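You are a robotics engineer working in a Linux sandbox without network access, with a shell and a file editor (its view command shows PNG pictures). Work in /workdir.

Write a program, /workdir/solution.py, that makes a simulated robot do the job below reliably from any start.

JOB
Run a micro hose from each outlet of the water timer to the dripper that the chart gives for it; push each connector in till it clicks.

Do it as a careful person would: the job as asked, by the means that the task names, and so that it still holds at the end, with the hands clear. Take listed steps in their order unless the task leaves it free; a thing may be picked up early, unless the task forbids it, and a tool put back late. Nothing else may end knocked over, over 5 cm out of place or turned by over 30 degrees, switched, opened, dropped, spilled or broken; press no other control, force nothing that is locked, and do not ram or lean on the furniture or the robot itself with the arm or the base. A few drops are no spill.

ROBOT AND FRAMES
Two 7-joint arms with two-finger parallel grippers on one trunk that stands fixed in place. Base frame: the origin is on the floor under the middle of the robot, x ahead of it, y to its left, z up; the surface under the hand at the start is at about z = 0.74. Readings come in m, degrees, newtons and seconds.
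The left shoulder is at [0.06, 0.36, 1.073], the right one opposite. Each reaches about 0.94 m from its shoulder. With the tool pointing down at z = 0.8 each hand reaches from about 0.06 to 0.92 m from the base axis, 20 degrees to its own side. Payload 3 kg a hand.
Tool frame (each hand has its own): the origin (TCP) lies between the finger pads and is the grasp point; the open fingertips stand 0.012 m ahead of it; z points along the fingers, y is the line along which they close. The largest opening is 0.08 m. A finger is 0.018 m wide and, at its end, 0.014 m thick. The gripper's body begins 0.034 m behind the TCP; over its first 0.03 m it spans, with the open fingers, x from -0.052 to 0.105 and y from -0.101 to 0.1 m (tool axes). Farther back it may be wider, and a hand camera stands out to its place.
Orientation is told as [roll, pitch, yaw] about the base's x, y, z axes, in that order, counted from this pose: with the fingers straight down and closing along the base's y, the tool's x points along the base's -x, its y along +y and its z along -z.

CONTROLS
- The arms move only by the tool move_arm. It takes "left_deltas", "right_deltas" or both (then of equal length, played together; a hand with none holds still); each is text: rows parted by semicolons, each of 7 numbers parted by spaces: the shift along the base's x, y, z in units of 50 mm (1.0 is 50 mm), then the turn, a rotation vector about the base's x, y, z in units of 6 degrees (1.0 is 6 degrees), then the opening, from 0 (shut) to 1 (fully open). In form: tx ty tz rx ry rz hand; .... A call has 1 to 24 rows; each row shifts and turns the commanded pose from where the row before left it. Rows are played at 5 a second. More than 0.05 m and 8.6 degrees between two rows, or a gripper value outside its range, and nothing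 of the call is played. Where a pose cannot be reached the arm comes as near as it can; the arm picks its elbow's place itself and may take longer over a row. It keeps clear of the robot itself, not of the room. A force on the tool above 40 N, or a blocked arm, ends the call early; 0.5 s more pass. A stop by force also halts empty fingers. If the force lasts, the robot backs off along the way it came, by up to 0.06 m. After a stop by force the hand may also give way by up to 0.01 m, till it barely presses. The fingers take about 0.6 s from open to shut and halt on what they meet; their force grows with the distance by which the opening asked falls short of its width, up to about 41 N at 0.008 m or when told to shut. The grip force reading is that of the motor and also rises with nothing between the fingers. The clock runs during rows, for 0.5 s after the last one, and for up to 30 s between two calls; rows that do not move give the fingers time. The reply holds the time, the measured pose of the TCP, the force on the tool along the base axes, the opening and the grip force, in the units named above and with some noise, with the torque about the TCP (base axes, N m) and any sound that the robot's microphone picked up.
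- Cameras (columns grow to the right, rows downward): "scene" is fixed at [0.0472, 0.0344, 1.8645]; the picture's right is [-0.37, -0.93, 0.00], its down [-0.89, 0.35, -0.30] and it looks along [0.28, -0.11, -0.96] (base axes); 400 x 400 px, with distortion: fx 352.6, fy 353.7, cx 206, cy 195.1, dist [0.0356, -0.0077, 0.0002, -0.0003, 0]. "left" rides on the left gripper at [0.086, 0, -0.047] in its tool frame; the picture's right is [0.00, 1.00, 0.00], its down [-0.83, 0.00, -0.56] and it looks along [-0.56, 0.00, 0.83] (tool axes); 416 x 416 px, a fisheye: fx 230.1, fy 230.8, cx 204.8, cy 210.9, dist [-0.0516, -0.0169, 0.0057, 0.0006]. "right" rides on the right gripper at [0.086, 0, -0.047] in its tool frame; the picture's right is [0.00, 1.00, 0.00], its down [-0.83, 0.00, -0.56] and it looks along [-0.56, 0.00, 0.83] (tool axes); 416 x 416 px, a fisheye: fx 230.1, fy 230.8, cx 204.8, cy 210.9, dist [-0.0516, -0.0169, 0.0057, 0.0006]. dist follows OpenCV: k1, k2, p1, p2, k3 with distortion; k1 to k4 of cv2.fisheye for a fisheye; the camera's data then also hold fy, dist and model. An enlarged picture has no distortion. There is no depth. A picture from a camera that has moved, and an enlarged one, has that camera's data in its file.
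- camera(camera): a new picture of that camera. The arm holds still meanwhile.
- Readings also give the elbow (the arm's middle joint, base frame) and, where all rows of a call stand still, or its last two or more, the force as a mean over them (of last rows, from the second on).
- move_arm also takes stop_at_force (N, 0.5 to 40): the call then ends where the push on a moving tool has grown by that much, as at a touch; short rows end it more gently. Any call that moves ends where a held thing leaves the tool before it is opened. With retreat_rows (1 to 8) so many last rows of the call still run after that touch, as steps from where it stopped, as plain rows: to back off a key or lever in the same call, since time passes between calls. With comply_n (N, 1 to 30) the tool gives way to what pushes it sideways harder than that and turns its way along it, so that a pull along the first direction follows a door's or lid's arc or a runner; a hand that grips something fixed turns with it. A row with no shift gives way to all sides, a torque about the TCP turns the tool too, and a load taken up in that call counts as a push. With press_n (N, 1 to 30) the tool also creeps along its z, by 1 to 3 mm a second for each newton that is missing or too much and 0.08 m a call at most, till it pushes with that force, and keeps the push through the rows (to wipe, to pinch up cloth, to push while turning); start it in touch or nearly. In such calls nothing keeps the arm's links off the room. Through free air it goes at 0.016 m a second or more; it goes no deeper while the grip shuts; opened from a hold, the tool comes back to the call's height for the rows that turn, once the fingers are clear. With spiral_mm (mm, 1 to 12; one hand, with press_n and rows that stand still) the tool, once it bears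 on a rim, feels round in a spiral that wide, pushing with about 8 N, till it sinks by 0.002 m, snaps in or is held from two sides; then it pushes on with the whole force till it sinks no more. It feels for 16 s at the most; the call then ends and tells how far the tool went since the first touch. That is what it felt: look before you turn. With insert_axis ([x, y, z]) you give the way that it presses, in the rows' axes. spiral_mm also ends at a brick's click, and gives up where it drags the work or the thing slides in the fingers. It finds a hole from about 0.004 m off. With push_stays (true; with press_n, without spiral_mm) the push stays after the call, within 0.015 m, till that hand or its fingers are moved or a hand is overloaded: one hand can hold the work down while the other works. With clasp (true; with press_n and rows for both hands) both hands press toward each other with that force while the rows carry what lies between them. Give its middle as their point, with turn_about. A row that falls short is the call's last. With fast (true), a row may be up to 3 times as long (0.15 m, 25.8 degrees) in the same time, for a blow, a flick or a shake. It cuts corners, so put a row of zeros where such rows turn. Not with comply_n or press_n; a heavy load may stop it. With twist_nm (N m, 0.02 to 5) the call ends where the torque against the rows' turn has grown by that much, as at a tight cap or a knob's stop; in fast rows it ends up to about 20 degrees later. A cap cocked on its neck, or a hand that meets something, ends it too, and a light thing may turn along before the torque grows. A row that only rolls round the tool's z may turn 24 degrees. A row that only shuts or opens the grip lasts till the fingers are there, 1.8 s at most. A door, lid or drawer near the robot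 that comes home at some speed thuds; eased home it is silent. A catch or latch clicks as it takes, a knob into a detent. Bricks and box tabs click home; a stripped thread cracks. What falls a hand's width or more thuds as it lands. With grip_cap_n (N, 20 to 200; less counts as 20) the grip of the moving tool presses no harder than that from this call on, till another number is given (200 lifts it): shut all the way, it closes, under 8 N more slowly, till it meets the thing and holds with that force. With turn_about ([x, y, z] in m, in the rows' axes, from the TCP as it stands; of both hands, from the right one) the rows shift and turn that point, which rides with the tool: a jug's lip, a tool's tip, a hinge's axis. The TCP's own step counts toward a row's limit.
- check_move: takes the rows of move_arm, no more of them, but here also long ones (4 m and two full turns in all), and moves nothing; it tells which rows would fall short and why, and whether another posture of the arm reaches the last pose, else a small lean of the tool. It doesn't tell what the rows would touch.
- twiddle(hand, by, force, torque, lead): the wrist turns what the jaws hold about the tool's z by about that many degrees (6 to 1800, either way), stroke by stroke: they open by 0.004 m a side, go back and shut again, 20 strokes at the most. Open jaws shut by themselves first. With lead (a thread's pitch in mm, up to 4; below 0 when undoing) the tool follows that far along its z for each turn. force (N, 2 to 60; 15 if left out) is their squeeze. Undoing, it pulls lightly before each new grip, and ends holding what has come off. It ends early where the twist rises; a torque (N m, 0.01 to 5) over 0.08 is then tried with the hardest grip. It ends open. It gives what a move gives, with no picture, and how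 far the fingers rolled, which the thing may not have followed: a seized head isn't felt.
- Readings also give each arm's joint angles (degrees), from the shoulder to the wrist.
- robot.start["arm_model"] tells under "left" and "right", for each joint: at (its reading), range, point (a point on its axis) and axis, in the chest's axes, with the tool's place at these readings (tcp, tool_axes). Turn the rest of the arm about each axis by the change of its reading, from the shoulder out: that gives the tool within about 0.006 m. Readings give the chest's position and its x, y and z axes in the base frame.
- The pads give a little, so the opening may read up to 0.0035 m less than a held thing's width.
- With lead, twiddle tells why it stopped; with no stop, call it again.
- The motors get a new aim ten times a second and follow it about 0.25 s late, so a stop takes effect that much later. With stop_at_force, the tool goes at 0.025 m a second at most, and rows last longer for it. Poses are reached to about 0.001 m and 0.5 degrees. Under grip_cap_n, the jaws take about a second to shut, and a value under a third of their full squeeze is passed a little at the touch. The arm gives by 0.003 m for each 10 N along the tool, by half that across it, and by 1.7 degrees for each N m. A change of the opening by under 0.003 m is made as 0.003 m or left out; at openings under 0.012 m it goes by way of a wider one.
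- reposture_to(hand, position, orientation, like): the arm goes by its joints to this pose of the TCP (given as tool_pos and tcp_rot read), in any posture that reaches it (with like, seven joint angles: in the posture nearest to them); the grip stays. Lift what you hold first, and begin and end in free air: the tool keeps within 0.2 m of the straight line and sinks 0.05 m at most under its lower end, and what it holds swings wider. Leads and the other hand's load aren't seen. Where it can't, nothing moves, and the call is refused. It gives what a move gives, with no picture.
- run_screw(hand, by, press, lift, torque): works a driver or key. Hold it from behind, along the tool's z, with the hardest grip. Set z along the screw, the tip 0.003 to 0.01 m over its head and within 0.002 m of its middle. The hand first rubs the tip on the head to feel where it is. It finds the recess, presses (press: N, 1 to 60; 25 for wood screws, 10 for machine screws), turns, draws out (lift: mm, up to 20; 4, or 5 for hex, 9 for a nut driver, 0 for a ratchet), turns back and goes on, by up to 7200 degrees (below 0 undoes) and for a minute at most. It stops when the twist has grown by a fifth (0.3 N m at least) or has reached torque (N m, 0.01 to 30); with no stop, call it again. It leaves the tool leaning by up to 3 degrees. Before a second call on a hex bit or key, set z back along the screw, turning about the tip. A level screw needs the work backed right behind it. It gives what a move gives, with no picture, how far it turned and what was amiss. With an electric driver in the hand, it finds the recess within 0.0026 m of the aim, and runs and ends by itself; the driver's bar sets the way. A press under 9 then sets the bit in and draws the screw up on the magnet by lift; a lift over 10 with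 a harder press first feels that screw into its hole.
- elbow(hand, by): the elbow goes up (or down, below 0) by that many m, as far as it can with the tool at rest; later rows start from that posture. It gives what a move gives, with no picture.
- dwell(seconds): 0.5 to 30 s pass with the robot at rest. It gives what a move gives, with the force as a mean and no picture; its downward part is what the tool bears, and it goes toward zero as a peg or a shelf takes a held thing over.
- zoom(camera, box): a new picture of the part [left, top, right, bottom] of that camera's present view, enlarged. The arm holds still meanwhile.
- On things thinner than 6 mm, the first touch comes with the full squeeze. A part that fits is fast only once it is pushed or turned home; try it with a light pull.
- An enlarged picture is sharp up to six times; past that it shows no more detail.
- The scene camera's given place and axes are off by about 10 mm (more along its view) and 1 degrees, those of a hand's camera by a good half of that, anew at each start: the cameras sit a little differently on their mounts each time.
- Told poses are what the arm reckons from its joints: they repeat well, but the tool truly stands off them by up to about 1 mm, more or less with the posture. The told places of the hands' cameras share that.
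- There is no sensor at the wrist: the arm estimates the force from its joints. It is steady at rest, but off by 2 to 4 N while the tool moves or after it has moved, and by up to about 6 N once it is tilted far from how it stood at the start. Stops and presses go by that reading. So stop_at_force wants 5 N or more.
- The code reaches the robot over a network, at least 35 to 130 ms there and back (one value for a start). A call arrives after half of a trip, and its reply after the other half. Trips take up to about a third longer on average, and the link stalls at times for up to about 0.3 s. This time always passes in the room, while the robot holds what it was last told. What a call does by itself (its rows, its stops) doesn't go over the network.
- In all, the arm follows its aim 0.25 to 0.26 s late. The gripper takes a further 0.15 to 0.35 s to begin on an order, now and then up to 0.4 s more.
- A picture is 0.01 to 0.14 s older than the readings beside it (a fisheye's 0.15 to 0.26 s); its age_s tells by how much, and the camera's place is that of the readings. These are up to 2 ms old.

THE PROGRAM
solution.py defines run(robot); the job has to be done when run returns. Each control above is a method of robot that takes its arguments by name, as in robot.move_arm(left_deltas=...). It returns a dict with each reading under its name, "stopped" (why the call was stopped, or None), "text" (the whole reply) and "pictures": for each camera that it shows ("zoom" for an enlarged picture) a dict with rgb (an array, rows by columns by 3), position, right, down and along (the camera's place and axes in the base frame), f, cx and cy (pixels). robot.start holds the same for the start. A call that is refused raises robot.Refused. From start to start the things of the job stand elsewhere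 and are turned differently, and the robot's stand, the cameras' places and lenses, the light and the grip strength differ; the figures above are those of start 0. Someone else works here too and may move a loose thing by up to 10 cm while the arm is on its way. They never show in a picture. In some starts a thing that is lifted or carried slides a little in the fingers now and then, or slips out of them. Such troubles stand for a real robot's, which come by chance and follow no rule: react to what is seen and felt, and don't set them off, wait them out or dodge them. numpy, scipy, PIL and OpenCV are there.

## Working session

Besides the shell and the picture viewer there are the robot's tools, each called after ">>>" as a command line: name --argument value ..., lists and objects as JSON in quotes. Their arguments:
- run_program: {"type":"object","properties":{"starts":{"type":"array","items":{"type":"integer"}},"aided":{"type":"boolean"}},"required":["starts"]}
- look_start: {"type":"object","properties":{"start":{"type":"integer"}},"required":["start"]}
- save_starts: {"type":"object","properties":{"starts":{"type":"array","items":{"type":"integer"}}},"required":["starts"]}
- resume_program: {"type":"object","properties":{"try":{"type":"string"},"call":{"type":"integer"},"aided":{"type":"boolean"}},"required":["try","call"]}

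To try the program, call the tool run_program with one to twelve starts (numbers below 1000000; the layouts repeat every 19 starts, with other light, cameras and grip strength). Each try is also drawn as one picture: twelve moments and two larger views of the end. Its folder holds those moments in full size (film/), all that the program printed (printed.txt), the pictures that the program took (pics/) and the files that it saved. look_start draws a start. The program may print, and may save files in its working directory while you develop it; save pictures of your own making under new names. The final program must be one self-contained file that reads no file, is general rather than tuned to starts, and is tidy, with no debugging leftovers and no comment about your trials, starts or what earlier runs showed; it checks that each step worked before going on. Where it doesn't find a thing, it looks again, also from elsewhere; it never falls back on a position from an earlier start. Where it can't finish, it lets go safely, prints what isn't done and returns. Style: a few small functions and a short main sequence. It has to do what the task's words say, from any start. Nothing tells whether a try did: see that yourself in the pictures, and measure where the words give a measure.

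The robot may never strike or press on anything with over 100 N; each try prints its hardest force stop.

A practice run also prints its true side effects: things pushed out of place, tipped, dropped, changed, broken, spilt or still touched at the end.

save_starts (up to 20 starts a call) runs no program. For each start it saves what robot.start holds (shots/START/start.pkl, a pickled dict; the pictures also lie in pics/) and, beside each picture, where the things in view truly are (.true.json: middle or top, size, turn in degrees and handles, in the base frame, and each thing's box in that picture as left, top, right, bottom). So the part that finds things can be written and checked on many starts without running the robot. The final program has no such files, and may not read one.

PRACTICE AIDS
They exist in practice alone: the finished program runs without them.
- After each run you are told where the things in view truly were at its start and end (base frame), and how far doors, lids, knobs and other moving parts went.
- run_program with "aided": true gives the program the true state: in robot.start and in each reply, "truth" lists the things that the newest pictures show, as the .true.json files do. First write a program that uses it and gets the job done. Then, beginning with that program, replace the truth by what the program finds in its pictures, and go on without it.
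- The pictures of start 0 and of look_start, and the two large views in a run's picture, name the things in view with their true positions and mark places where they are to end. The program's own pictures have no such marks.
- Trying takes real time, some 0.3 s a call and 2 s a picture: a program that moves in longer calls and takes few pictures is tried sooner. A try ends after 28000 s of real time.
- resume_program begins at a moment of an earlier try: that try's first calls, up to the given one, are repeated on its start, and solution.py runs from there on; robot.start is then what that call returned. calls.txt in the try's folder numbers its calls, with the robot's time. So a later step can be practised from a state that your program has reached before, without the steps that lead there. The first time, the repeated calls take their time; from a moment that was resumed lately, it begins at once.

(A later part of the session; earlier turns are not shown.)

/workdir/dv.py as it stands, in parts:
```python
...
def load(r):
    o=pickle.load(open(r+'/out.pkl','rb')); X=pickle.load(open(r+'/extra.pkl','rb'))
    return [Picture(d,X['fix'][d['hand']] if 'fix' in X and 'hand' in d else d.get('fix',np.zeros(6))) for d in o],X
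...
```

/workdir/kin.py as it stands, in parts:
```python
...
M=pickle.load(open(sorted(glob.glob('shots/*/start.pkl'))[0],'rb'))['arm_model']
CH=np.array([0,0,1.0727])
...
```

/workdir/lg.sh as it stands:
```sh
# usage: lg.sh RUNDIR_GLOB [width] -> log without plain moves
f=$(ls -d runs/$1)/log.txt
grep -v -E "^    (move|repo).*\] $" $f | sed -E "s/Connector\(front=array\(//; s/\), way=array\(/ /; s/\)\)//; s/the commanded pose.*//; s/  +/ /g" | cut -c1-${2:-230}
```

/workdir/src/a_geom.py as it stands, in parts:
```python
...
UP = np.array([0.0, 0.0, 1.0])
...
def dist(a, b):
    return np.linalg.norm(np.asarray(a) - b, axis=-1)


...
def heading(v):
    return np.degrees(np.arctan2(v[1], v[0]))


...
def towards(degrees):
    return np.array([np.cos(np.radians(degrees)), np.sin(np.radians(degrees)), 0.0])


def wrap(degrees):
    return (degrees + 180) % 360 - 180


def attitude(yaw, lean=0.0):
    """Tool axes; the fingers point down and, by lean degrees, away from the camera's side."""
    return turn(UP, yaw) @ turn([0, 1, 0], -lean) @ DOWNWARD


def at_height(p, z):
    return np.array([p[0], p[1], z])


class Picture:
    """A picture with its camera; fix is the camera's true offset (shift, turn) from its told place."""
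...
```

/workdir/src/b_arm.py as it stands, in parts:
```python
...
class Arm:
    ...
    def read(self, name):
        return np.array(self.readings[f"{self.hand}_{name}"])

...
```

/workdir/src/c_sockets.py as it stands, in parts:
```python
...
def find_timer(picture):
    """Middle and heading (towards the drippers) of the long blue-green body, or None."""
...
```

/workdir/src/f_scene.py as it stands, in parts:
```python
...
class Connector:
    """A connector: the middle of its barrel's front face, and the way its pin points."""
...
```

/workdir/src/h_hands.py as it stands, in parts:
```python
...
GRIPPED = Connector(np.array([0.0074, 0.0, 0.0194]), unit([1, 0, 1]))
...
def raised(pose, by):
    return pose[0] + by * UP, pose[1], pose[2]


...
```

View /workdir/runs/020_start12/film.png

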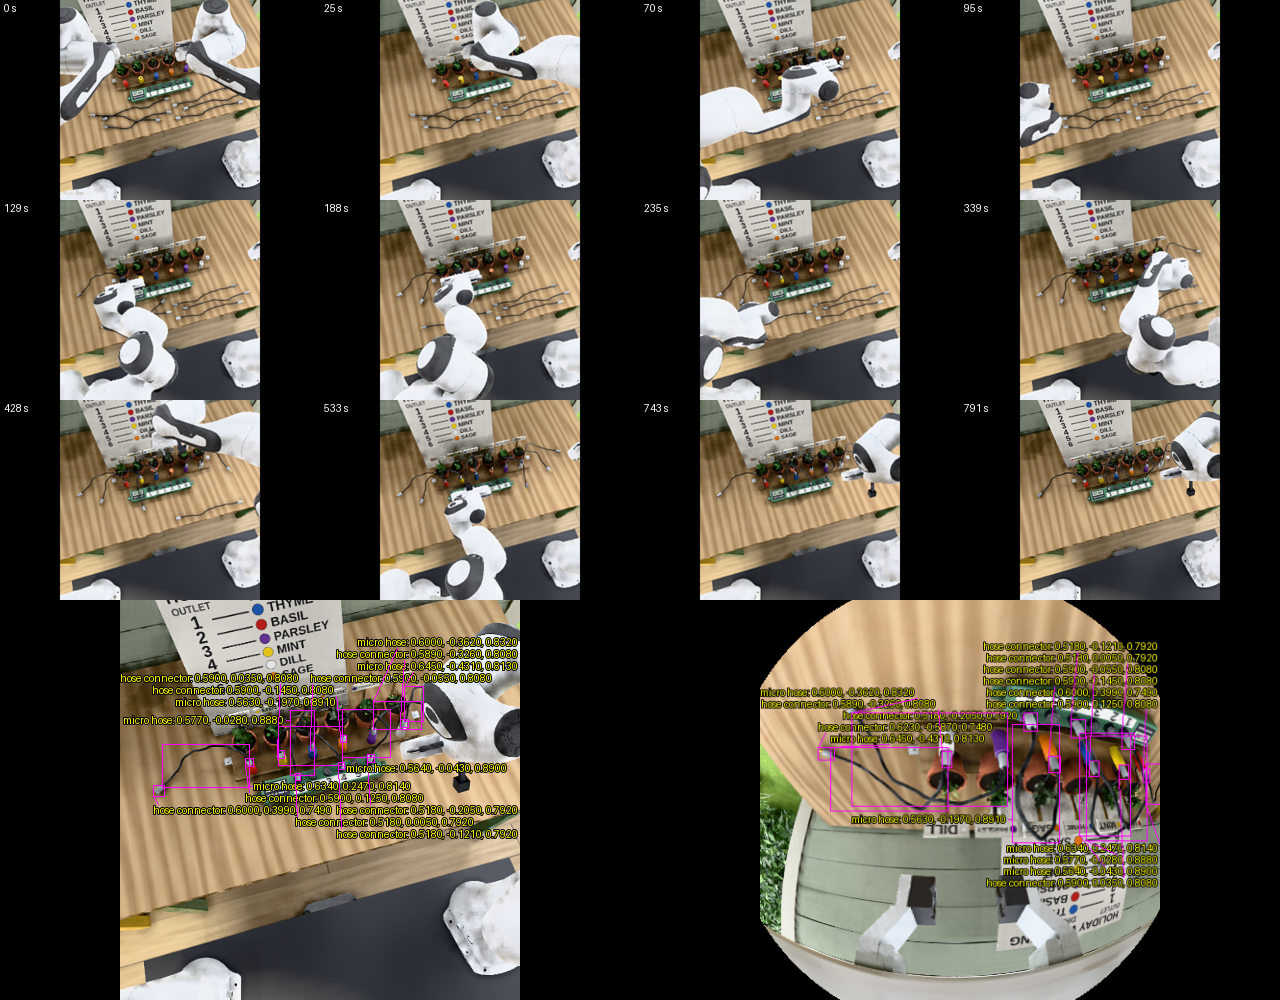

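```bash
cd /workdir && grep -A4 "^pushed" runs/020_start12/log.txt | sed -E "s/  +/ /g" | cut -c1-420 | head -42
```

```text
pushed [ 1.1026 1.0804 11.9701] 1.9 True [-3.2 2.8 27.9]
 move l 133.0 [0.5762, 0.124, 0.8072] [0.2, -46.7, -0.2] F [-5.4, 0.3, 0.5] w 0.0246 q [88, 64, -62, 138, -23, -33, 84] 
 move l 134.4 [0.5481, 0.1242, 0.8351] [0.1, -46.8, -0.2] F [-2.4, 1.3, 0.2] w 0.0246 q [94, 59, -66, 144, -23, -32, 83] 
 move l 136.0 [0.4597, 0.124, 0.9167] [0.1, -46.7, -0.2] F [-1.5, -0.9, 0.6] w 0.0246 q [124, 44, -87, 162, -24, -22, 77] 
 move l 137.6 [0.4591, 0.124, 1.0499] [0.0, -46.6, 0.2] F [-2.0, -0.6, -0.6] w 0.0246 q [164, 35, -130, 162, -18, 3, 56] 
--
pushed [ 1.0244 0.4902 11.6939] 2.1 True [-1.4 2.5 28.3]
 move l 202.2 [0.5776, 0.0345, 0.8073] [0.8, -46.3, -0.7] F [-1.5, -0.1, 2.4] w 0.0234 q [90, 58, -54, 130, -10, -19, 72] ['stopped in row 1 (left hand): the force on the tool passed its limit at 53 N (the readings are from after the stop); the commanded pose is now the measured one']
 move l 203.7 [0.5488, 0.0347, 0.8346] [0.1, -46.3, -0.2] F [-2.1, -0.3, 0.2] w 0.0234 q [96, 53, -58, 137, -8, -18, 71] 
 move l 205.3 [0.4621, 0.0347, 0.9177] [0.1, -46.3, -0.3] F [-2.2, -0.3, -1.3] w 0.0234 q [126, 42, -77, 152, -5, -9, 67] 
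 move l 206.7 [0.4613, 0.035, 1.0498] [-0.1, -46.5, -0.3] F [-3.2, 0.8, -1.1] w 0.0234 q [154, 35, -110, 151, -8, 8, 57] 
--
pushed [-0.5056 1.3014 10.9499] 1.0 True [-6.8 5.4 28. ]
 move l 268.0 [0.5799, -0.0564, 0.8106] [0.5, -45.7, -0.2] F [-6.7, 4.7, 12.2] w 0.024 q [-6, 56, 54, 112, -119, 59, 119] 
 move l 269.4 [0.5532, -0.0559, 0.8346] [-0.2, -45.6, 0.2] F [-2.3, -0.1, -1.5] w 0.0234 q [-11, 55, 61, 117, -119, 63, 119] 
 move l 271.0 [0.4651, -0.0566, 0.9212] [-0.2, -45.5, 0.2] F [-2.2, -0.7, -0.3] w 0.0234 q [-21, 50, 80, 131, -110, 74, 119] 
 move l 272.4 [0.4649, -0.057, 1.0506] [-0.2, -45.4, 0.2] F [-1.5, -1.5, 0.7] w 0.0234 q [-32, 46, 98, 129, -96, 77, 107] 
--
pushed [ 3.0462 1.6366 11.1995] 2.0 True [ 0.7 0.1 22.1]
 move r 340.8 [0.5783, -0.3271, 0.8102] [0.0, -46.3, 0.2] F [-1.5, 0.3, -2.4] w 0.0237 q [87, 66, -65, 139, 152, 38, -91] 
 move r 342.2 [0.5501, -0.3271, 0.8373] [-0.1, -46.3, 0.2] F [0.7, -1.4, -3.4] w 0.0234 q [93, 62, -70, 145, 150, 37, -92] 
 move r 343.8 [0.4618, -0.3274, 0.9213] [0.0, -46.1, 0.2] F [0.8, -2.5, -4.4] w 0.0234 q [121, 51, -92, 162, 138, 29, -88] 
 move r 345.5 [0.4621, -0.3278, 1.0501] [-0.1, -46.2, 0.2] F [0.6, -1.7, -3.8] w 0.0234 q [145, 50, -124, 165, 94, 21, -60] 
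--
pushed [ 0.437 0.3253 11.0005] 1.6 True [-1.5 -2.5 28.7]
 move r 408.2 [0.5801, -0.2353, 0.8091] [0.4, -45.5, -0.8] F [-1.2, 1.1, -2.5] w 0.024 q [-56, 51, 62, 138, -143, 46, 116] 
 move r 409.6 [0.5521, -0.2364, 0.8371] [0.4, -45.5, -0.9] F [0.5, -1.5, -3.7] w 0.0234 q [-65, 53, 71, 145, -141, 50, 111] 
 move r 411.3 [0.4661, -0.234, 0.9207] [-0.4, -45.4, -0.3] F [0.6, -2.1, -2.7] w 0.0234 q [-89, 54, 96, 163, -128, 56, 103] 
 move r 413.0 [0.4664, -0.2344, 1.0509] [0.3, -45.4, -0.9] F [0.5, -2.2, -3.4] w 0.0234 q [-106, 56, 124, 162, -98, 52, 86] 
--
pushed [ 1.8138 2.2122 12.4544] 1.7 True [-1.5 1.6 27.2]
 move r 474.2 [0.5788, -0.1467, 0.8088] [-0.2, -45.3, 0.0] F [-1.8, -1.0, -1.5] w 0.0237 q [-72, -85, 114, 128, 133, 28, -44] ['stopped in row 1 (right hand): the force on the tool passed its limit at 79 N (the readings are from after the stop); the commanded pose is now the measured one']
 move r 475.6 [0.5507, -0.1469, 0.837] [-0.2, -45.4, -0.2] F [1.0, -2.0, -3.2] w 0.0234 q [-66, -80, 112, 134, 131, 27, -44] 
 move r 477.3 [0.4651, -0.1464, 0.9216] [0.5, -45.4, -0.6] F [1.0, -1.6, -4.2] w 0.0234 q [-46, -65, 102, 151, 116, 20, -37] 
 move r 478.7 [0.4646, -0.1466, 1.0501] [-0.3, -45.2, 0.4] F [0.9, -1.8, -4.5] w 0.0234 q [-33, -60, 77, 155, 78, 24, -17] 
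--
pushed [-0.3958 0.9463 12.7974] 1.4 True [-9.1 6.1 24.9]
 move l 536.7 [0.5086, 0.0045, 0.7912] [0.6, -46.5, -1.0] F [-3.3, 1.6, 0.7] w 0.0246 q [103, 61, -58, 135, -12, -17, 85] 
 move l 538.1 [0.4797, 0.0041, 0.8188] [-0.2, -46.4, -0.4] F [-3.1, 0.1, 1.0] w 0.0243 q [110, 56, -61, 141, -12, -16, 84] 
 move l 539.8 [0.3927, 0.0062, 0.9013] [-0.2, -46.3, -0.5] F [-2.7, -1.5, -0.4] w 0.0243 q [139, 45, -79, 155, -9, -5, 80] 
 move l 541.5 [0.3924, 0.0055, 1.049] [-0.2, -46.2, -0.5] F [-3.7, -0.9, 0.0] w 0.0243 q [164, 47, -106, 153, 18, 17, 45] 
--
```

```bash
cd /workdir && sh lg.sh 020_start0 260 | grep -v -E "^(end|traced|peek|refit|scene)" | head -40; echo; sh lg.sh 020_start3 260 | grep -v -E "^(end|traced|peek|refit|scene)" | grep -v "went since" | head -70
```

```text
survey 0.1552576389939651 120 [ 0.4176 -0.05 0.7837 -0.0016 0.042 ] [ 0.4895 -0.0501 0.7995 -0.0014 0.0899] [ 0.0055 0.0027 0.0086 -0.0006 -0.0079 0.0034] [ 0.0006 -0.001 0.0127 0.0045 0.0018 0.0042]
chart [2 0 4 1 5 3]
=== D0
tail to [0.0479 0.4937 0.7471]
 move l 95.1 [0.3156, 0.3364, 0.7585] [-0.1, 44.4, -88.9] F [1.1, 0.9, 0.5] w 0.0277 q [-48, -82, 125, 159, 73, 57, -95] ["stopped in row 3 (left hand): the force on the tool changed by as much as was asked; 
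held 27 [14.4874 0.4515 28.8244] 45.5 0.95 0.62 0.0137
slid 29 [ 0.247 -0.3239 -2.7458] 0.92 0.0137
 move l 123.1 [0.4809, 0.1741, 0.8228] [1.4, -46.2, -1.2] F [-0.9, 1.2, 0.9] w 0.0137 q [-53, -85, 116, 146, 138, 30, -41] ['the left tool went since the first touch: [0.0013, -0.0008, -0.0038]', 'stopped in row 3 (left hand): it sank and bears again, or is he
sunk [-1.4653 0.6528 6.8869] 0.7 False
 move l 124.9 [0.4806, 0.1747, 0.8179] [1.2, -47.2, -0.9] F [-0.9, -3.0, 28.7] w 0.0137 q [-52, -86, 117, 146, 141, 30, -41] ['heard: snap']
pushed [-1.1653 0.0528 11.7869] 1.7 True [-0.9 -3. 28.7]
 move l 126.5 [0.4809, 0.1744, 0.8107] [0.4, -46.2, -0.2] F [-0.5, -1.0, 1.2] w 0.0243 q [-53, -86, 118, 145, 141, 30, -41] ['stopped in row 1 (left hand): the force on the tool passed its limit at 40 N (the readings are from after the stop); 
=== D1
tail to [-0.0635 0.3685 0.7471]
held 39 [14.6398 0.4373 27.6114] 41.4 0.95 0.66 0.0137
slid 41 [ 0.1691 -0.1974 -1.2397] 0.87 0.0137
 move l 185.5 [0.4813, 0.0846, 0.823] [-0.1, -42.7, -0.1] F [-2.9, -1.4, 2.0] w 0.0137 q [-52, -83, 114, 138, 120, 28, -23] ['the left tool went since the first touch: [-0.0012, -0.0005, -0.0032]', 'stopped in row 3 (left hand): it sank and bears again, or is 
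sunk [1.119 0.2085 6.7947] 1.3 False
 move l 187.2 [0.481, 0.0851, 0.8178] [-0.3, -43.8, 0.3] F [-2.4, -1.2, 29.0] w 0.0137 q [-52, -84, 115, 138, 122, 26, -23] ['heard: snap']
pushed [ 1.419 -0.2915 11.9947] 2.4 True [-2.4 -1.2 29. ]
=== D2
tail to [-0.1495 0.1994 0.7471]
blocked there is no room to take the connector
lay_out 0.006860000000000001 [-0.1614 0.4835 0.7532] -96.34054431844163 -> [-0.1022 0.4911 0.7471] -105.0 0.07738959650781871
 move l 217.3 [0.2577, 0.4352, 1.0004] [0.2, 0.1, -96.6] F [-2.6, -1.0, -0.9] w 0.0274 q [106, 99, -128, 174, 53, 102, -166] ['left hand out of reach, approached as far as the arm can: row 17 (row 17: joint 2, 4 at its end (1 is at the shoulder); short by 0.01
TROUBLE the left hand did not get where it should
tail to [-0.1495 0.1994 0.7471]
blocked there is no room to take the connector
lay_out 0.006860000000000001 [-0.1609 0.4856 0.7532] -92.74913287793152 -> [-0.1027 0.4921 0.7471] -104.99999999999997 0.0719434803049272
 move l 248.7 [0.2591, 0.437, 0.9957] [-0.1, 0.0, -92.8] F [-2.0, 1.0, -0.4] w 0.0281 q [105, 99, -126, 174, 54, 102, -163] ['left hand out of reach, approached as far as the arm can: row 17 (row 17: joint 2, 4 at its end (1 is at the shoulder); short by 0.013
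TROUBLE the left hand did not get where it should
tail to [-0.1495 0.1994 0.7471]
blocked there is no room to take the connector
lay_out 0.006860000000000001 [-0.1619 0.4841 0.7532] -91.34136136978486 -> [-0.1017 0.4915 0.7471] -105.0 0.07037928974031982
 move l 280.2 [0.2585, 0.435, 0.9987] [0.1, -0.1, -91.7] F [-2.2, -0.4, -0.2] w 0.0277 q [105, 99, -128, 174, 53, 102, -161] ['left hand out of reach, approached as far as the arm can: row 17 (row 17: joint 2, 4 at its end (1 is at the shoulder); short by 0.01
TROUBLE the left hand did not get where it should
tail to [-0.1495 0.1994 0.7471]
blocked there is no room to take the connector
lay_out 0.006860000000000001 [-0.1619 0.4844 0.7532] -91.39288122136435 -> [-0.1021 0.4913 0.7471] -105.0 0.07043653401985259
 move l 310.6 [0.2582, 0.4346, 0.9982] [-0.1, -0.1, -91.2] F [-1.6, 1.0, 0.1] w 0.0285 q [105, 99, -127, 174, 54, 103, -161] ['left hand out of reach, approached as far as the arm can: row 16 (row 16: joint 2, 4 at its end (1 is at the shoulder); short by 0.01

survey 0.1676133306708819 115 [ 0.4686 -0.1501 0.7845 0.0003 0.042 ] [ 0.5406 -0.1501 0.8004 -0.0001 0.09 ] [ 0.0001 -0.0004 -0.0054 0.0012 -0.0061 0.0041] [ 0.0053 0.001 0.004 -0.0027 -0.0074 -0.0075]
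chart [2 0 4 1 5 3]
=== D0
tail to [0.0486 0.4941 0.7479]
held 27 [14.4026 -0.6048 27.257 ] 43.8 0.88 0.56 0.0136
slid 29 [ 0.2071 -0.2135 -1.8653] 0.87 0.0136
sunk [2.7172 1.0664 6.9065] 0.4 False
 move l 132.1 [0.5302, 0.0744, 0.8177] [0.0, -45.1, 0.3] F [-0.5, 6.9, 28.3] w 0.0136 q [93, 51, -52, 142, 3, -24, 60] ['heard: snap']
pushed [ 1.9172 0.5664 12.1065] 1.3 True [-0.5 6.9 28.3]
=== D1
tail to [-0.0629 0.3689 0.7479]
 move l 163.2 [0.2814, 0.2604, 0.8785] [0.0, 10.2, -93.1] F [-1.0, 1.2, 0.0] w 0.0276 q [-24, -99, 92, 174, 83, 95, -112] ['left hand out of reach, approached as far as the arm can: row 20 (row 20: joint 2, 4 at its end (1 is at the shoulder); short by 0.012 m
TROUBLE the left hand did not get where it should
tail to [-0.1189 0.326 0.7479]
 move l 189.6 [0.2807, 0.26, 0.8968] [-0.2, 10.1, -95.6] F [-0.5, 0.5, 0.6] w 0.0284 q [-25, -99, 86, 174, 78, 95, -115] ['left hand out of reach, approached as far as the arm can: row 20 (row 20: joint 2, 4 at its end (1 is at the shoulder); short by 0.031 m 
TROUBLE the left hand did not get where it should
tail to [-0.1189 0.326 0.7479]
 move l 215.7 [0.281, 0.2604, 0.8863] [-0.5, 10.2, -93.4] F [0.3, 0.5, 0.4] w 0.0281 q [-25, -99, 89, 174, 80, 95, -113] ['left hand out of reach, approached as far as the arm can: row 20 (row 20: joint 2, 4 at its end (1 is at the shoulder); short by 0.021 m 
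TROUBLE the left hand did not get where it should
tail to [-0.1189 0.326 0.7479]
held 54 [14.5714 -0.6377 27.4503] 44.6 0.89 0.65 0.0136
slid 56 [ 0.2526 -0.0394 -1.6291] 0.83 0.0136
sunk [0.9701 0.9329 7.1328] 0.7 False
 move l 276.3 [0.531, -0.0149, 0.8173] [0.1, -46.6, -0.4] F [-4.0, 2.6, 28.6] w 0.0136 q [-62, -84, 116, 120, 104, 19, -7] ['heard: snap']
pushed [ 0.6701 -0.1671 12.5328] 2.0 True [-4. 2.6 28.6]
 move l 277.8 [0.5293, -0.0157, 0.8099] [0.2, -45.6, -0.4] F [-3.3, 0.3, 1.6] w 0.0238 q [-63, -83, 117, 119, 103, 18, -7] ['stopped in row 1 (left hand): the force on the tool passed its limit at 48 N (the readings are from after the stop); 
=== D2
tail to [-0.1618 0.1801 0.7479]
held 66 [14.1607 -0.5337 27.3917] 45.1 0.91 0.66 0.0136
 move l 317.8 [0.325, 0.1172, 1.1407] [0.4, 0.1, -25.2] F [0.1, 1.8, -0.4] w 0.0136 q [26, -37, 14, 142, 8, 74, 10] ['heard: thud']
slid 68 [ 0.0902 -0.0524 -1.6272] 0.77 0.0136
sunk [ 1.7497 -1.0006 6.8274] 0.5 False
 move l 339.9 [0.53, -0.1049, 0.8172] [-1.7, -46.2, 1.9] F [-2.4, 2.8, 27.8] w 0.0136 q [98, 57, -54, 118, -18, 0, 89] ['heard: snap']
pushed [ 1.1497 -0.2006 12.2274] 1.1 True [-2.4 2.8 27.8]
 move l 341.3 [0.5284, -0.1046, 0.8091] [0.5, -45.8, 0.2] F [-2.0, 0.5, -0.3] w 0.0236 q [98, 58, -53, 117, -18, 1, 89] ['stopped in row 1 (left hand): the force on the tool passed its limit at 40 N (the readings are from after the stop); 
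=== D5
tail to [ 0.0483 -0.4941 0.7479]
held 78 [14.9641 0.7325 26.3113] 44.5 0.84 0.89 0.0136
slid 80 [-0.0732 -0.2364 -2.2685] 0.80 0.0136
sunk [0.6047 0.9999 5.9139] 0.4 False
pushed [0.5047 0.6999 9.9139] 0.9 False [-2.1 -0.2 23.1]
TROUBLE the connector did not click
tail to [ 0.0483 -0.4941 0.7479]
held 90 [13.7799 0.7134 27.6275] 44.6 0.82 0.89 0.0136
slid 92 [-0.1435 -0.178 -2.0069] 0.81 0.0136
sunk [3.0053 1.2994 6.431 ] 1.2 False
 move r 481.3 [0.5288, -0.3757, 0.8172] [1.0, -46.6, -0.6] F [-3.3, 3.4, 24.8] w 0.0134 q [60, 29, -54, 145, 162, 31, -141] ['heard: snap']
pushed [ 2.2053 0.4994 12.231 ] 2.0 True [-3.3 3.4 24.8]
 move r 487.4 [0.4161, -0.3766, 1.0274] [-0.4, -46.0, 0.1] F [-0.6, 0.2, 1.5] w 0.0235 q [164, 44, -145, 174, 95, 9, -72] ['right hand out of reach, approached as far as the arm can: row 4 (row 4: joint 1, 4 at its end (1 is at the shoulder); short by 0.022 m 
=== D4
 move r 488.2 [0.4172, -0.3769, 1.0293] [-0.4, -46.0, 0.1] F [-0.6, 0.1, 1.2] w 0.0235 q [164, 44, -146, 174, 94, 9, -71] ['right hand out of reach, approached as far as the arm can: row 1 (row 1: joint 1, 4 at its end (1 is at the shoulder); short by 0.02 m a
 move r 489.5 [0.4173, -0.3762, 1.0293] [-0.4, -46.0, 0.1] F [-0.1, -0.2, 1.3] w 0.08 q [164, 44, -145, 174, 94, 9, -70] ['right hand out of reach, approached as far as the arm can: row 1 (row 1: joint 1, 4 at its end (1 is at the shoulder); short by 0.029 m a
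 move r 500.2 [0.4009, -0.4065, 1.0328] [0.0, -31.7, -0.2] F [-1.5, 1.3, 1.6] w 0.08 q [-46, -27, 19, 152, -135, -32, 119] ['right hand out of reach, approached as far as the arm can: row 3 (row 3: joint 6, 7 at its end (1 is at the shoulder); short by 0.012 m
tail to [-0.0632 -0.3688 0.7479]
 move r 522.2 [0.2897, -0.4941, 0.939] [0.1, 10.3, 91.3] F [-0.2, 0.0, 1.5] w 0.0277 q [100, 99, -103, 174, 75, 90, -166] ['right hand out of reach, approached as far as the arm can: row 18 (row 18: joint 2, 4 at its end (1 is at the shoulder); short by 0.011 
TROUBLE the right hand did not get where it should
tail to [-0.0632 -0.3688 0.7479]
 move r 552.1 [0.2897, -0.4962, 0.9369] [0.1, 10.1, 91.5] F [0.1, 0.9, 1.6] w 0.0284 q [100, 99, -103, 174, 76, 90, -166] ['right hand out of reach, approached as far as the arm can: row 18 (row 18: joint 2, 4 at its end (1 is at the shoulder); short by 0.009 
TROUBLE the right hand did not get where it should
tail to [-0.0632 -0.3688 0.7479]
 move r 581.3 [0.2915, -0.4944, 0.9391] [0.3, 9.9, 95.6] F [0.2, 0.7, 2.8] w 0.0281 q [100, 99, -103, 174, 76, 90, -170] ['right hand out of reach, approached as far as the arm can: row 18 (row 18: joint 2, 4 at its end (1 is at the shoulder); short by 0.011 m
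TROUBLE the right hand did not get where it should
tail to [-0.0632 -0.3688 0.7479]
 move r 611.0 [0.2897, -0.4962, 0.9385] [0.5, 10.1, 92.1] F [0.3, 0.3, 1.8] w 0.0283 q [99, 99, -103, 174, 75, 90, -167] ['right hand out of reach, approached as far as the arm can: row 18 (row 18: joint 2, 4 at its end (1 is at the shoulder); short by 0.011 m
TROUBLE the right hand did not get where it should
tail to [-0.0632 -0.3688 0.7479]
 move r 640.4 [0.2874, -0.4954, 0.9307] [0.2, 10.0, 85.7] F [0.0, 0.1, 1.1] w 0.0276 q [-80, -99, 79, 174, 76, 90, -160] ['right hand out of reach, approached as far as the arm can: row 18 (row 18: joint 2, 4 at its end (1 is at the shoulder); short by 0.031 m
TROUBLE the right hand did not get where it should
tail to [-0.0632 -0.3688 0.7479]
 move r 667.1 [0.291, -0.4958, 0.9308] [0.3, 9.9, 92.2] F [1.4, 1.3, 1.5] w 0.0281 q [99, 99, -101, 174, 78, 90, -167] ['right hand out of reach, approached as far as the arm can: row 19 (row 19: joint 2, 4 at its end (1 is at the shoulder); short by 0.031 m a
```

```bash
cd /workdir && cat kin.py; cat t18.py | head -40; grep -h "out of reach" runs/020_start0/log.txt | head -1 | cut -c100-900;  grep -h "out of reach" runs/020_start12/log.txt | head -1 | cut -c100-900; grep -rh "another posture" runs/*/log.txt runs/*/printed.txt | head -3 | cut -c1-900
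```

```text
exec(open('dv.py').read())
M=pickle.load(open(sorted(glob.glob('shots/*/start.pkl'))[0],'rb'))['arm_model']
CH=np.array([0,0,1.0727])
def fk(h,q):
    m=M[h]; R=np.eye(3); t=np.zeros(3); pts=[]
    for a,p,ax,qq in zip(m['at'],np.array(m['point']),m['axis'],q):
        pts.append(R@p+t+CH)
        r=turn(ax,qq-a); t=t+R@(p-r@p); R=R@r
    return R@np.array(m['tcp'])+t+CH, R@np.array(m['tool_axes']).T, pts
def ik(h,pose,like,w=1e-3):
    lo,hi=np.array(M[h]['range']).T; A=attitude(*pose[1:])
    def e(q):
        p,R,_=fk(h,q); return np.concatenate([(p-pose[0])*1000,Rotation.from_matrix(R@A.T).as_rotvec(degrees=True)*5,(q-like)*w])
    r=least_squares(e,np.clip(like,lo+1,hi-1),bounds=(lo,hi)); q=r.x
    return q,np.linalg.norm(r.fun[:6]),np.minimum(q-lo,hi-q).min()
if __name__=='__main__':
    print(fk('left',[-88,-59,132,117,29,-6,41])[0])
    for name,z,dn,us in(('drip',0.82,0.063,(0.225,0.045)),('outl',0.805,-0.009,(0.105,-0.105))):
      for xc in (0.418,0.52,0.668):
        for y in (us[0]-0.05,us[1]-0.2,0.3,0.42):
            if name=='outl' and y>0.35: continue
            pose=(np.array([xc+dn,y,z]),0,46); out=[]
            for like in ([20,20,10,130,0,0,30],[90,50,-60,130,0,0,70],[-60,-40,100,130,0,0,30],[-20,40,50,130,-110,40,100]):
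                q,err,mar=ik('left',pose,np.array(like,float),0.02); out.append('%s e%.0f m%.0f z%.2f'%(' '.join('%4d'%v for v in q),err,mar,fk('left',q)[2][3][2]))
            print(name,'%.2f %5.2f'%(xc,y),' | '.join(out))
exec(open('dv.py').read())
def ev(picture,bench):
    logs = np.log(picture.rgb.astype(np.float32) / 255 + 0.03)
    rgb, seen = picture.sample(Grid(bench.point(-0.13, 0, bench.table), (0.08, 0.5), 0.005, bench.yaw).points)
    red, green, blue = np.moveaxis(cv2.GaussianBlur(logs,(0,0),0.8) - np.log(np.median(rgb[seen], 0) + 0.03), -1, 0)
    bright = logs.max(-1)
    dark = cv2.morphologyEx(bright, cv2.MORPH_CLOSE, np.ones((15, 15), np.uint8)) - bright
    hose = ramp(cv2.GaussianBlur(dark, (0, 0), 0.8), 0.25, 1.0)
    grey = ramp(blue-red,0.15,0.5)*ramp(red,-0.5,-0.9)*ramp(2*green-red-blue,0.4,0.15)
    return hose,grey,(blue-red)
rows=[]
for r,i in (('019_start12',110),('014_start0',None),('014_start8',None),('014_start16',None)):
    P,X=load('runs/'+r); b=Bench(X['S'][:6],X['S'][6:])
    if i is None: i=[j for j,p in enumerate(P) if p.fisheye][-1]
    p=P[i]; h,g,d=ev(p,b)
    ims=[p.rgb[:,:,::-1]]+[cv2.cvtColor((np.clip(m,0,1)*255).astype(np.uint8),cv2.COLOR_GRAY2BGR) for m in (h,g,d*0.8+0.3)]
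    rows.append(np.hstack([m[50:300] for m in ims]))
cv2.imwrite('v/a.png',np.vstack(rows))
9, -128, 174, 53, 102, -166] ['left hand out of reach, approached as far as the arm can: row 17 (row 17: joint 2, 4 at its end (1 is at the shoulder); short by 0.018 m and 0.0 degrees)']
25, -3, 144, 163, -33, -152] ['right hand out of reach, approached as far as the arm can: row 4 (row 4: joint 5, 6 at its end (1 is at the shoulder); short by 0.021 m and 4.0 degrees)']
```

```bash
cd /workdir && python3 -c "
exec(open('kin.py').read().split('if __name__')[0])
for h in M:
    for k,v in M[h].items(): print(h,k,np.round(np.array(v),3).tolist())
"; grep -n -A32 "=== D3" runs/020_start12/log.txt | sed -E "s/  +/ /g; s/F \[[^]]*\] //" | cut -c1-130 | grep -E "move|repo|==="; grep -A30 "^pushed" runs/020_start12/log.txt | grep -B14 -A2 "606.6" | sed -E "s/  +/ /g; s/F \[[^]]*\] //" | cut -c1-130
```

```text
left at [6.97, 13.16, 4.73, 111.89, -1.31, 55.0, 12.33]
left range [[-164.0, 164.0], [-99.0, 99.0], [-164.0, 164.0], [6.0, 174.0], [-164.0, 164.0], [-33.0, 179.0], [-209.0, 119.0]]
left point [[0.06, 0.36, 0.0], [0.06, 0.36, 0.0], [0.131, 0.351, 0.308], [0.21, 0.335, 0.289], [0.564, 0.259, 0.136], [0.564, 0.259, 0.136], [0.65, 0.241, 0.029]]
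left axis [[0.0, 0.0, -1.0], [0.121, 0.993, 0.0], [-0.226, 0.028, -0.974], [0.201, 0.98, -0.019], [-0.8, 0.175, 0.574], [0.214, 0.977, 0.0], [0.0, 0.0, 1.0]]
242:=== D3
243- move r 415.6 [0.4002, -0.158, 1.0401] [0.0, -0.1, 0.3] w 0.0798 q [-83, 50, 121, 146, -44, 72, 66] 
244- repo r 420.1 [0.4006, -0.1575, 1.04] [0.1, -0.2, 0.1] w 0.0798 q [2, -28, 28, 148, 15, 57, 19] 
245- move r 422.7 [0.4051, -0.4257, 1.0582] [-0.1, 0.0, 0.3] w 0.0798 q [-12, -35, 1, 154, 1, 61, -12] 
246- move r 424.8 [0.5622, -0.4066, 1.0416] [-0.2, 19.9, -0.3] w 0.0798 q [-10, 6, 6, 113, -2, 81, -3] 
247- move r 427.6 [0.5607, -0.1459, 1.0599] [0.3, 20.3, -0.2] w 0.0798 q [5, 12, 17, 103, 4, 84, 21] 
256- move r 438.4 [0.3218, -0.4685, 0.8643] [-0.2, 9.9, 88.6] w 0.0285 q [-74, -47, 83, 173, 70, 40, -148] 
257-refit 84 Connector(front=array([ 0.3225, -0.4854, 0.7476]), way=array([-0.0003, -1. , -0.0052])) 0.97 0.88 moved [1.3498 2.259
258- move r 441.0 [0.3216, -0.4669, 0.7866] [0.0, 44.6, 89.9] w 0.0285 q [-80, -66, 131, 166, 78, 22, -118] 
259-refit 85 Connector(front=array([ 0.323 , -0.4852, 0.7474]), way=array([-0.0015, -0.9999, -0.0106])) 0.78 0.87 moved [ 0.5689 0
260- move r 442.1 [0.3234, -0.4662, 0.7721] [0.0, 44.6, 89.9] w 0.0285 q [-82, -67, 134, 164, 80, 21, -119] 
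261- move r 443.6 [0.3233, -0.4659, 0.756] [0.1, 45.1, 90.0] w 0.0285 q [-84, -69, 137, 162, 82, 20, -119] 
262-refit 86 Connector(front=array([ 0.323 , -0.4851, 0.7471]), way=array([-0.0036, -1. , -0.0054])) 0.83 0.78 moved [-0.0162 0.16
263- move r 445.3 [0.3233, -0.4659, 0.7561] [0.1, 45.1, 90.0] w 0.0135 q [-84, -69, 137, 162, 82, 20, -119] 
264- move r 447.1 [0.3233, -0.4656, 0.8156] [0.1, 45.1, 90.0] w 0.0135 q [-74, -65, 124, 169, 70, 25, -115] 
266- move r 452.9 [0.3321, -0.371, 1.1404] [-0.2, -0.2, 23.3] w 0.0135 q [-77, -85, 40, 148, 43, 109, -79] 
267- move r 458.3 [0.5439, -0.1835, 0.9311] [0.0, -20.5, 0.1] w 0.0135 q [-68, -75, 89, 139, 90, 61, -30] 
269- move r 460.2 [0.583, -0.1452, 0.8618] [0.1, -44.3, -0.6] w 0.0135 q [-69, -84, 107, 132, 123, 34, -37] 
271- move r 461.9 [0.5811, -0.1451, 0.8334] [0.2, -44.3, -0.1] w 0.0135 q [-71, -83, 111, 130, 128, 31, -42] 
272- move r 470.7 [0.5805, -0.1475, 0.8239] [1.3, -45.1, -1.0] w 0.0135 q [-71, -85, 112, 130, 132, 31, -42] ['the right tool went
274- move r 472.5 [0.58, -0.147, 0.8187] [1.4, -46.2, -1.3] w 0.0135 q [-71, -86, 113, 129, 134, 30, -43] ['heard: snap']
held 111 [17.4865 -0.4939 26.0201] 47.6 0.88 0.78 0.0135
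 move r 581.3 [0.4479, -0.2037, 0.9202] [0.5, -19.9, -0.1] w 0.0135 q [6, -10, 14, 163, -26, 9, 45] 
peek 112 near
 move r 585.5 [0.5102, -0.2045, 0.8448] [-0.5, -46.9, -0.1] w 0.0135 q [-68, -65, 113, 143, 147, 22, -72] 
slid 113 [-0.0451 -0.2098 -3.1155] 0.87 0.0135
 move r 587.2 [0.5108, -0.2051, 0.8168] [0.2, -47.1, -0.1] w 0.0135 q [-69, -69, 116, 141, 152, 24, -73] 
 move r 595.9 [0.5105, -0.2067, 0.8076] [1.5, -47.5, -1.2] w 0.0135 q [-69, -72, 117, 141, 155, 26, -72] ['the right tool went sin
--
pushed [ 0.7649 1.6365 11.5994] 1.5 True [-0.9 2.1 28.9]
 move r 600.0 [0.5101, -0.2065, 0.7923] [0.1, -47.6, -0.2] w 0.0249 q [-69, -74, 119, 140, 156, 26, -71] 
 move r 601.4 [0.4806, -0.2066, 0.8182] [-0.1, -47.6, -0.2] w 0.0246 q [-63, -70, 116, 146, 154, 24, -71] 
 move r 603.1 [0.3924, -0.2067, 0.9002] [-0.1, -47.5, 0.0] w 0.0246 q [-38, -54, 101, 160, 146, 11, -69] 
 move r 604.9 [0.3923, -0.2069, 1.0503] [-0.1, -47.5, 0.1] w 0.0246 q [9, -28, 42, 156, 127, -22, -81] 
peek 115 plugged
 move r 606.6 [0.4034, -0.3163, 1.0603] [0.0, -30.1, -0.1] w 0.0795 q [19, -25, -3, 144, 163, -33, -152] ['right hand out of reach
=== O1
 move l 610.8 [0.3937, -0.0364, 1.0647] [0.1, 0.2, -0.1] w 0.0801 q [23, -5, 26, 125, 3, 60, 48] Traceback (most recent call last):
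    return bound(*args, **kwds)
numpy._core._exceptions._UFuncOutputCastingError: Cannot cast ufunc 'multiply' output from dtype('float64') to dtype('bool') with casting rule 'same_kind'

During handling of the above exception, another exception occurred:

Traceback (most recent call last):
  File "<string>", line 4, in <module>
    for k,v in M[h].items(): print(h,k,np.round(np.array(v),3).tolist())
                                       ~~~~~~~~^^^^^^^^^^^^^^^
numpy._core._exceptions._UFuncOutputCastingError: Cannot cast ufunc 'multiply' output from dtype('float64') to dtype('bool') with casting rule 'same_kind'
```

```bash
cd /workdir && cat > kin2.py <<'E'
exec(open('kin.py').read().split('if __name__')[0])
import json
def fkj(h,q):
    m=M[h]; R=np.eye(3); t=np.zeros(3); pts=[]; axs=[]
    for a,p,ax,qq in zip(m['at'],np.array(m['point']),np.array(m['axis']),q):
        pts.append(R@p+t+CH); axs.append(R@ax)
        r=cv2.Rodrigues(ax/np.linalg.norm(ax)*np.radians(qq-a))[0]; t=t+R@(p-r@p); R=R@r
    P=R@np.array(m['tcp'])+t+CH; axs=np.array(axs)
    return P,R@np.array(m['tool_axes']).T,np.vstack([np.cross(axs,P-np.array(pts)).T,0.2*axs.T]),np.array(pts)
LO,HI=np.array(M['left']['range']).T
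def track(h,q,pose,n=8):
    A=attitude(*pose[1:]); q=np.array(q,float)
    for it in range(n):
        P,R,J,_=fkj(h,q); e=np.concatenate([pose[0]-P,0.2*cv2.Rodrigues(A@R.T)[0][:,0]])
        if np.linalg.norm(e)<3e-4 and it: break
        w=np.ones(7)
        for _ in range(3):
            Jw=J*w; Ji=Jw.T@np.linalg.inv(Jw@Jw.T+1e-4*np.eye(6))
            push=np.radians(np.maximum(LO+15-q,0)-np.maximum(q-HI+15,0))*0.15
            d=np.degrees(Ji@e+(np.eye(7)-Ji@Jw)@push)*w; d*=min(1,15/np.abs(d).max())
            bad=((q+d<LO)|(q+d>HI))&(w>0)
            if not bad.any(): break
            w[bad]=0
        q=np.clip(q+d,LO,HI)
    P,R,J,_=fkj(h,q); e=np.concatenate([pose[0]-P,0.2*cv2.Rodrigues(A@R.T)[0][:,0]])
    return q,np.linalg.norm(e)
def follow(h,q,poses):
    worst=0; marg=99; before=np.hstack(poses[0])
    for pose in map(np.hstack,poses[1:]):
        n=int(max(1,np.ceil(dist(pose[:3],before[:3])/0.03),np.ceil(dist(pose[3:],before[3:])/7)))
        for b in np.linspace(before,pose,n+1)[1:]:
            q,e=track(h,q,(b[:3],b[3],b[4])); worst=max(worst,e); marg=min(marg,np.minimum(q-LO,HI-q).min())
            if worst>0.004: return q,worst,-1
        before=pose
    return q,worst,marg
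def ends(s):
    t=json.load(open(f'shots/{s}/pics/000_scene.true.json'))['things']; out=[]
    for i,x in enumerate(t):
        if x['name']=='micro hose':
            for c in t[i+1:i+3]:
                if c['name']=='hose connector':
                    w=towards(c['yaw']+90); p=np.array(c['centre'])
                    if w@(p-np.array(x['centre']))<0: w=-w
                    out.append(Connector(p+0.0075*w,w))
    return out
if __name__=='__main__':
    for s in range(19):
        print(s,' '.join('(%.2f %.2f %4.0f)'%(*c.front[:2],heading(c.way)) for c in sorted(ends(s),key=lambda c:-c.front[1])))
E
python3 kin2.py
```

```text
0 (0.26 0.44   82) (0.32 0.35   89) (0.31 0.27    7) (0.22 0.06  -98) (0.31 -0.03  -91) (0.23 -0.10  -95) (0.27 -0.12  107) (0.25 -0.15   77) (0.48 -0.43  -31) (0.20 -0.54  -99)
1 (0.41 0.33   75) (0.37 0.28   86) (0.28 0.18   58) (0.31 -0.04  -68) (0.29 -0.08  -26) (0.26 -0.16  105) (0.34 -0.18 -104) (0.30 -0.19  172) (0.35 -0.54  -75) (0.27 -0.57  -93)
2 (0.25 0.34   90) (0.42 0.32   78) (0.27 0.28   93) (0.25 -0.04  -90) (0.34 -0.06 -102) (0.21 -0.10   91) (0.30 -0.10  -87) (0.29 -0.24  148) (0.28 -0.48  -93) (0.24 -0.61  -81)
3 (0.38 0.34   83) (0.28 0.28   86) (0.40 0.28   86) (0.33 -0.05  -97) (0.34 -0.10   87) (0.26 -0.11  -94) (0.38 -0.11  -94) (0.29 -0.12   89) (0.33 -0.49  -93) (0.29 -0.51  -91)
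4 (0.48 0.35   90) (0.41 0.31   89) (0.58 0.29   82) (0.49 -0.04  -90) (0.41 -0.08  -91) (0.53 -0.10  -98) (0.48 -0.16  103) (0.41 -0.17   96) (0.57 -0.54  -77) (0.45 -0.56  -84)
5 (0.26 0.42   90) (0.38 0.40   83) (0.24 0.34   92) (0.26 0.03  -90) (0.34 0.01  -97) (0.25 -0.05  -88) (0.24 -0.15  100) (0.29 -0.16  104) (0.39 -0.53  -76) (0.31 -0.53  -80)
6 (0.40 0.33   88) (0.34 0.33   87) (0.45 0.30   87) (0.39 -0.06  -92) (0.32 -0.06  -93) (0.43 -0.09  -93) (0.37 -0.13   90) (0.32 -0.16   88) (0.38 -0.52  -90) (0.30 -0.55  -93)
7 (0.27 0.28   91) (0.31 0.27   97) (0.40 0.24   87) (0.28 -0.11  -88) (0.35 -0.12  -84) (0.39 -0.15  -93) (0.27 -0.16   91) (0.34 -0.20   89) (0.27 -0.55  -90) (0.34 -0.59  -91)
8 (0.29 0.34   90) (0.24 0.31   89) (0.35 0.28   85) (0.29 -0.05  -90) (0.24 -0.08  -91) (0.32 -0.10  -95) (0.21 -0.14   92) (0.25 -0.15   92) (0.22 -0.53  -88) (0.27 -0.54  -88)
9 (0.42 0.41   93) (0.31 0.34   95) (0.44 0.19  165) (0.45 0.03  -86) (0.35 -0.04  -85) (0.40 -0.12   87) (0.31 -0.14   94) (0.36 -0.18 -100) (0.39 -0.51  -93) (0.34 -0.52  -86)
10 (0.39 0.36   86) (0.35 0.34   86) (0.28 0.31   91) (0.37 -0.03  -94) (0.33 -0.05  -94) (0.29 -0.08  -89) (0.35 -0.09   83) (0.29 -0.15   86) (0.31 -0.47  -97) (0.26 -0.53  -94)
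11 (0.60 0.43   83) (0.52 0.39   88) (0.47 0.34   23) (0.56 0.04  -97) (0.46 0.01  -48) (0.50 -0.03  -84) (0.49 -0.07  106) (0.48 -0.15   94) (0.68 -0.39 -129) (0.54 -0.53  -80)
12 (0.47 0.35   72) (0.39 0.30   70) (0.43 0.29    4) (0.34 -0.01 -107) (0.37 -0.08  -95) (0.45 -0.09  -81) (0.33 -0.10   89) (0.37 -0.15   89) (0.32 -0.49  -91) (0.36 -0.54  -91)
13 (0.30 0.42   84) (0.39 0.38   82) (0.24 0.37   85) (0.26 0.03  -96) (0.34 -0.01  -98) (0.25 -0.02   92) (0.21 -0.02  -95) (0.22 -0.11   93) (0.27 -0.40  -88) (0.25 -0.50  -87)
14 (0.44 0.29   77) (0.28 0.25   89) (0.33 0.24   89) (0.36 -0.09 -103) (0.28 -0.14  -91) (0.32 -0.15  -91) (0.31 -0.19   92) (0.26 -0.20   95) (0.33 -0.58  -88) (0.29 -0.59  -85)
15 (0.30 0.44   88) (0.37 0.39   81) (0.21 0.34   91) (0.33 0.07 -168) (0.29 0.01 -100) (0.23 -0.04  -89) (0.30 -0.10   88) (0.25 -0.10   85) (0.29 -0.48  -92) (0.22 -0.49  -95)
16 (0.40 0.29   82) (0.36 0.21  135) (0.33 -0.10  -99) (0.29 -0.11  -85) (0.39 -0.17  -90) (0.28 -0.20   96) (0.26 -0.25   91) (0.35 -0.26    0) (0.31 -0.63  -81) (0.27 -0.63  -89)
17 (0.51 0.32   71) (0.34 0.25   84) (0.30 0.25   84) (0.39 -0.05 -109) (0.31 -0.14  -96) (0.26 -0.14  -96) (0.34 -0.19   23) (0.28 -0.27  105) (0.46 -0.54  -68) (0.39 -0.64  -75)
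18 (0.43 0.37   79) (0.33 0.31   90) (0.27 0.30   92) (0.36 -0.01 -101) (0.33 -0.08  -90) (0.29 -0.09  -88) (0.29 -0.16   88) (0.36 -0.19   87) (0.29 -0.55  -92) (0.34 -0.58  -93)
```

```bash
cd /workdir && cat > t19.py <<'E'
exec(open('kin2.py').read().split("if __name__=='__main__':\n    for s")[0])
def gp(side,c,lean=-45):
    yaw=wrap(heading(-c.way)+55*side)-55*side
    p=c.front-attitude(yaw,lean)@GRIPPED.front; return at_height(p,0.756),yaw,lean
SEEDS=[[10,-10,10,130,0,55,-60],[-80,-65,118,160,80,30,-100],[80,65,-118,160,-80,30,-20],[80,-65,-80,160,-80,60,-20],[-80,65,80,160,80,60,-100],[100,70,-120,160,80,60,-160],[0,-30,0,160,150,20,-190],[0,-30,0,160,-150,20,90]]
def test(h,c,lean0):
    side=1 if h=='left' else -1
    g=gp(side,c); out=''
    path=[(g[0]+0.11*UP,g[1],lean0),raised(g,0.06),g,raised(g,0.06),(at_height(g[0]+[0.1,0,0],0.95),g[1],-45)]
    best=-1
    for i,s in enumerate(SEEDS):
        q,e=track(h,s,path[0],40)
        if e<0.002:
            m=follow(h,q,path)[2]
            if m>best: best,bi=m,i
    return '  .  ' if best<0 else '%2d/%d '%(best,bi)
for lean0 in (-10,-30):
  print('lean',lean0)
  for x in (0.21,0.24,0.27,0.30,0.33):
    print(x,''.join(test('left',Connector(np.array([x,y,0.747]),towards(90)),lean0) for y in (0.24,0.3,0.36,0.42,0.48,0.54,0.6)))
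E
time python3 t19.py
```

```text
lean -10
0.21   .    .    .    .    .   0/7  1/7 
0.24   .    .    .    .    .   0/7  5/7 
0.27  6/3   .    .    .    .   1/7  3/7 
0.3  6/1  3/3   .    .    .   1/7  6/1 
0.33 10/1  7/3  4/5  2/5  3/5  6/5 10/1 
lean -30
0.21  9/3   .    .    .    .   3/7  3/7 
0.24  7/1  4/3   .    .    .   2/7  7/7 
0.27 10/1  5/3   .    .    .   0/7  6/7 
0.3 13/1  9/3  3/3   .    .    .   6/1 
0.33 17/1 13/3  8/3  4/3  3/5  5/4 10/2 
real	0m9.821s
user	0m9.738s
sys	0m0.098s
```

```bash
cd /workdir && cat > t20.py <<'E'
exec(open('kin2.py').read().split("if __name__=='__main__':\n    for s")[0])
names=set()
for s in range(19):
    st=pickle.load(open(f'shots/{s}/start.pkl','rb')); r=[]
    for cam in ('scene','left','right'):
        for x in json.load(open(f'shots/{s}/pics/000_{cam}.true.json'))['things']: names.add(x['name'])
        f=find_timer(Picture(st['pictures'][cam],np.zeros(6)))
        if f: r.append((f[0]+0.014*towards(f[1])-0.044*towards(f[1]+90))[:2].round(3))
    print(s,*r)
print(names)
E
python3 t20.py
```

```text
0 [ 0.429 -0.056] [ 0.414 -0.088]
1 [ 0.487 -0.15 ] [ 0.475 -0.141] [ 0.464 -0.176]
2 [ 0.423 -0.197] [ 0.425 -0.153] [ 0.425 -0.18 ]
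3 [ 0.509 -0.174] [ 0.468 -0.167]
4 [ 0.624 -0.122]
5 [ 0.427 -0.033] [ 0.411 -0.064]
6 [ 0.527 -0.085] [ 0.525 -0.062] [ 0.525 -0.114]
7 [ 0.475 -0.191]
8 [ 0.431 -0.105] [ 0.421 -0.076] [ 0.426 -0.128]
9 [ 0.521 -0.122]
10 [ 0.457 -0.149] [ 0.466 -0.068] [ 0.47 -0.12]
11 [ 0.667 -0.076]
12 [ 0.509 -0.116] [ 0.521 -0.084] [ 0.514 -0.118]
13 [ 0.425 -0.078] [ 0.416 -0.008]
14 [ 0.471 -0.184]
15 [ 0.411 -0.053] [ 0.413 -0.018]
16 [ 0.471 -0.202] [ 0.462 -0.238]
17 [ 0.492 -0.124] [ 0.477 -0.101] [ 0.471 -0.168]
18 [ 0.483 -0.168] [ 0.473 -0.116]
{'micro hose', 'hose connector'}
```

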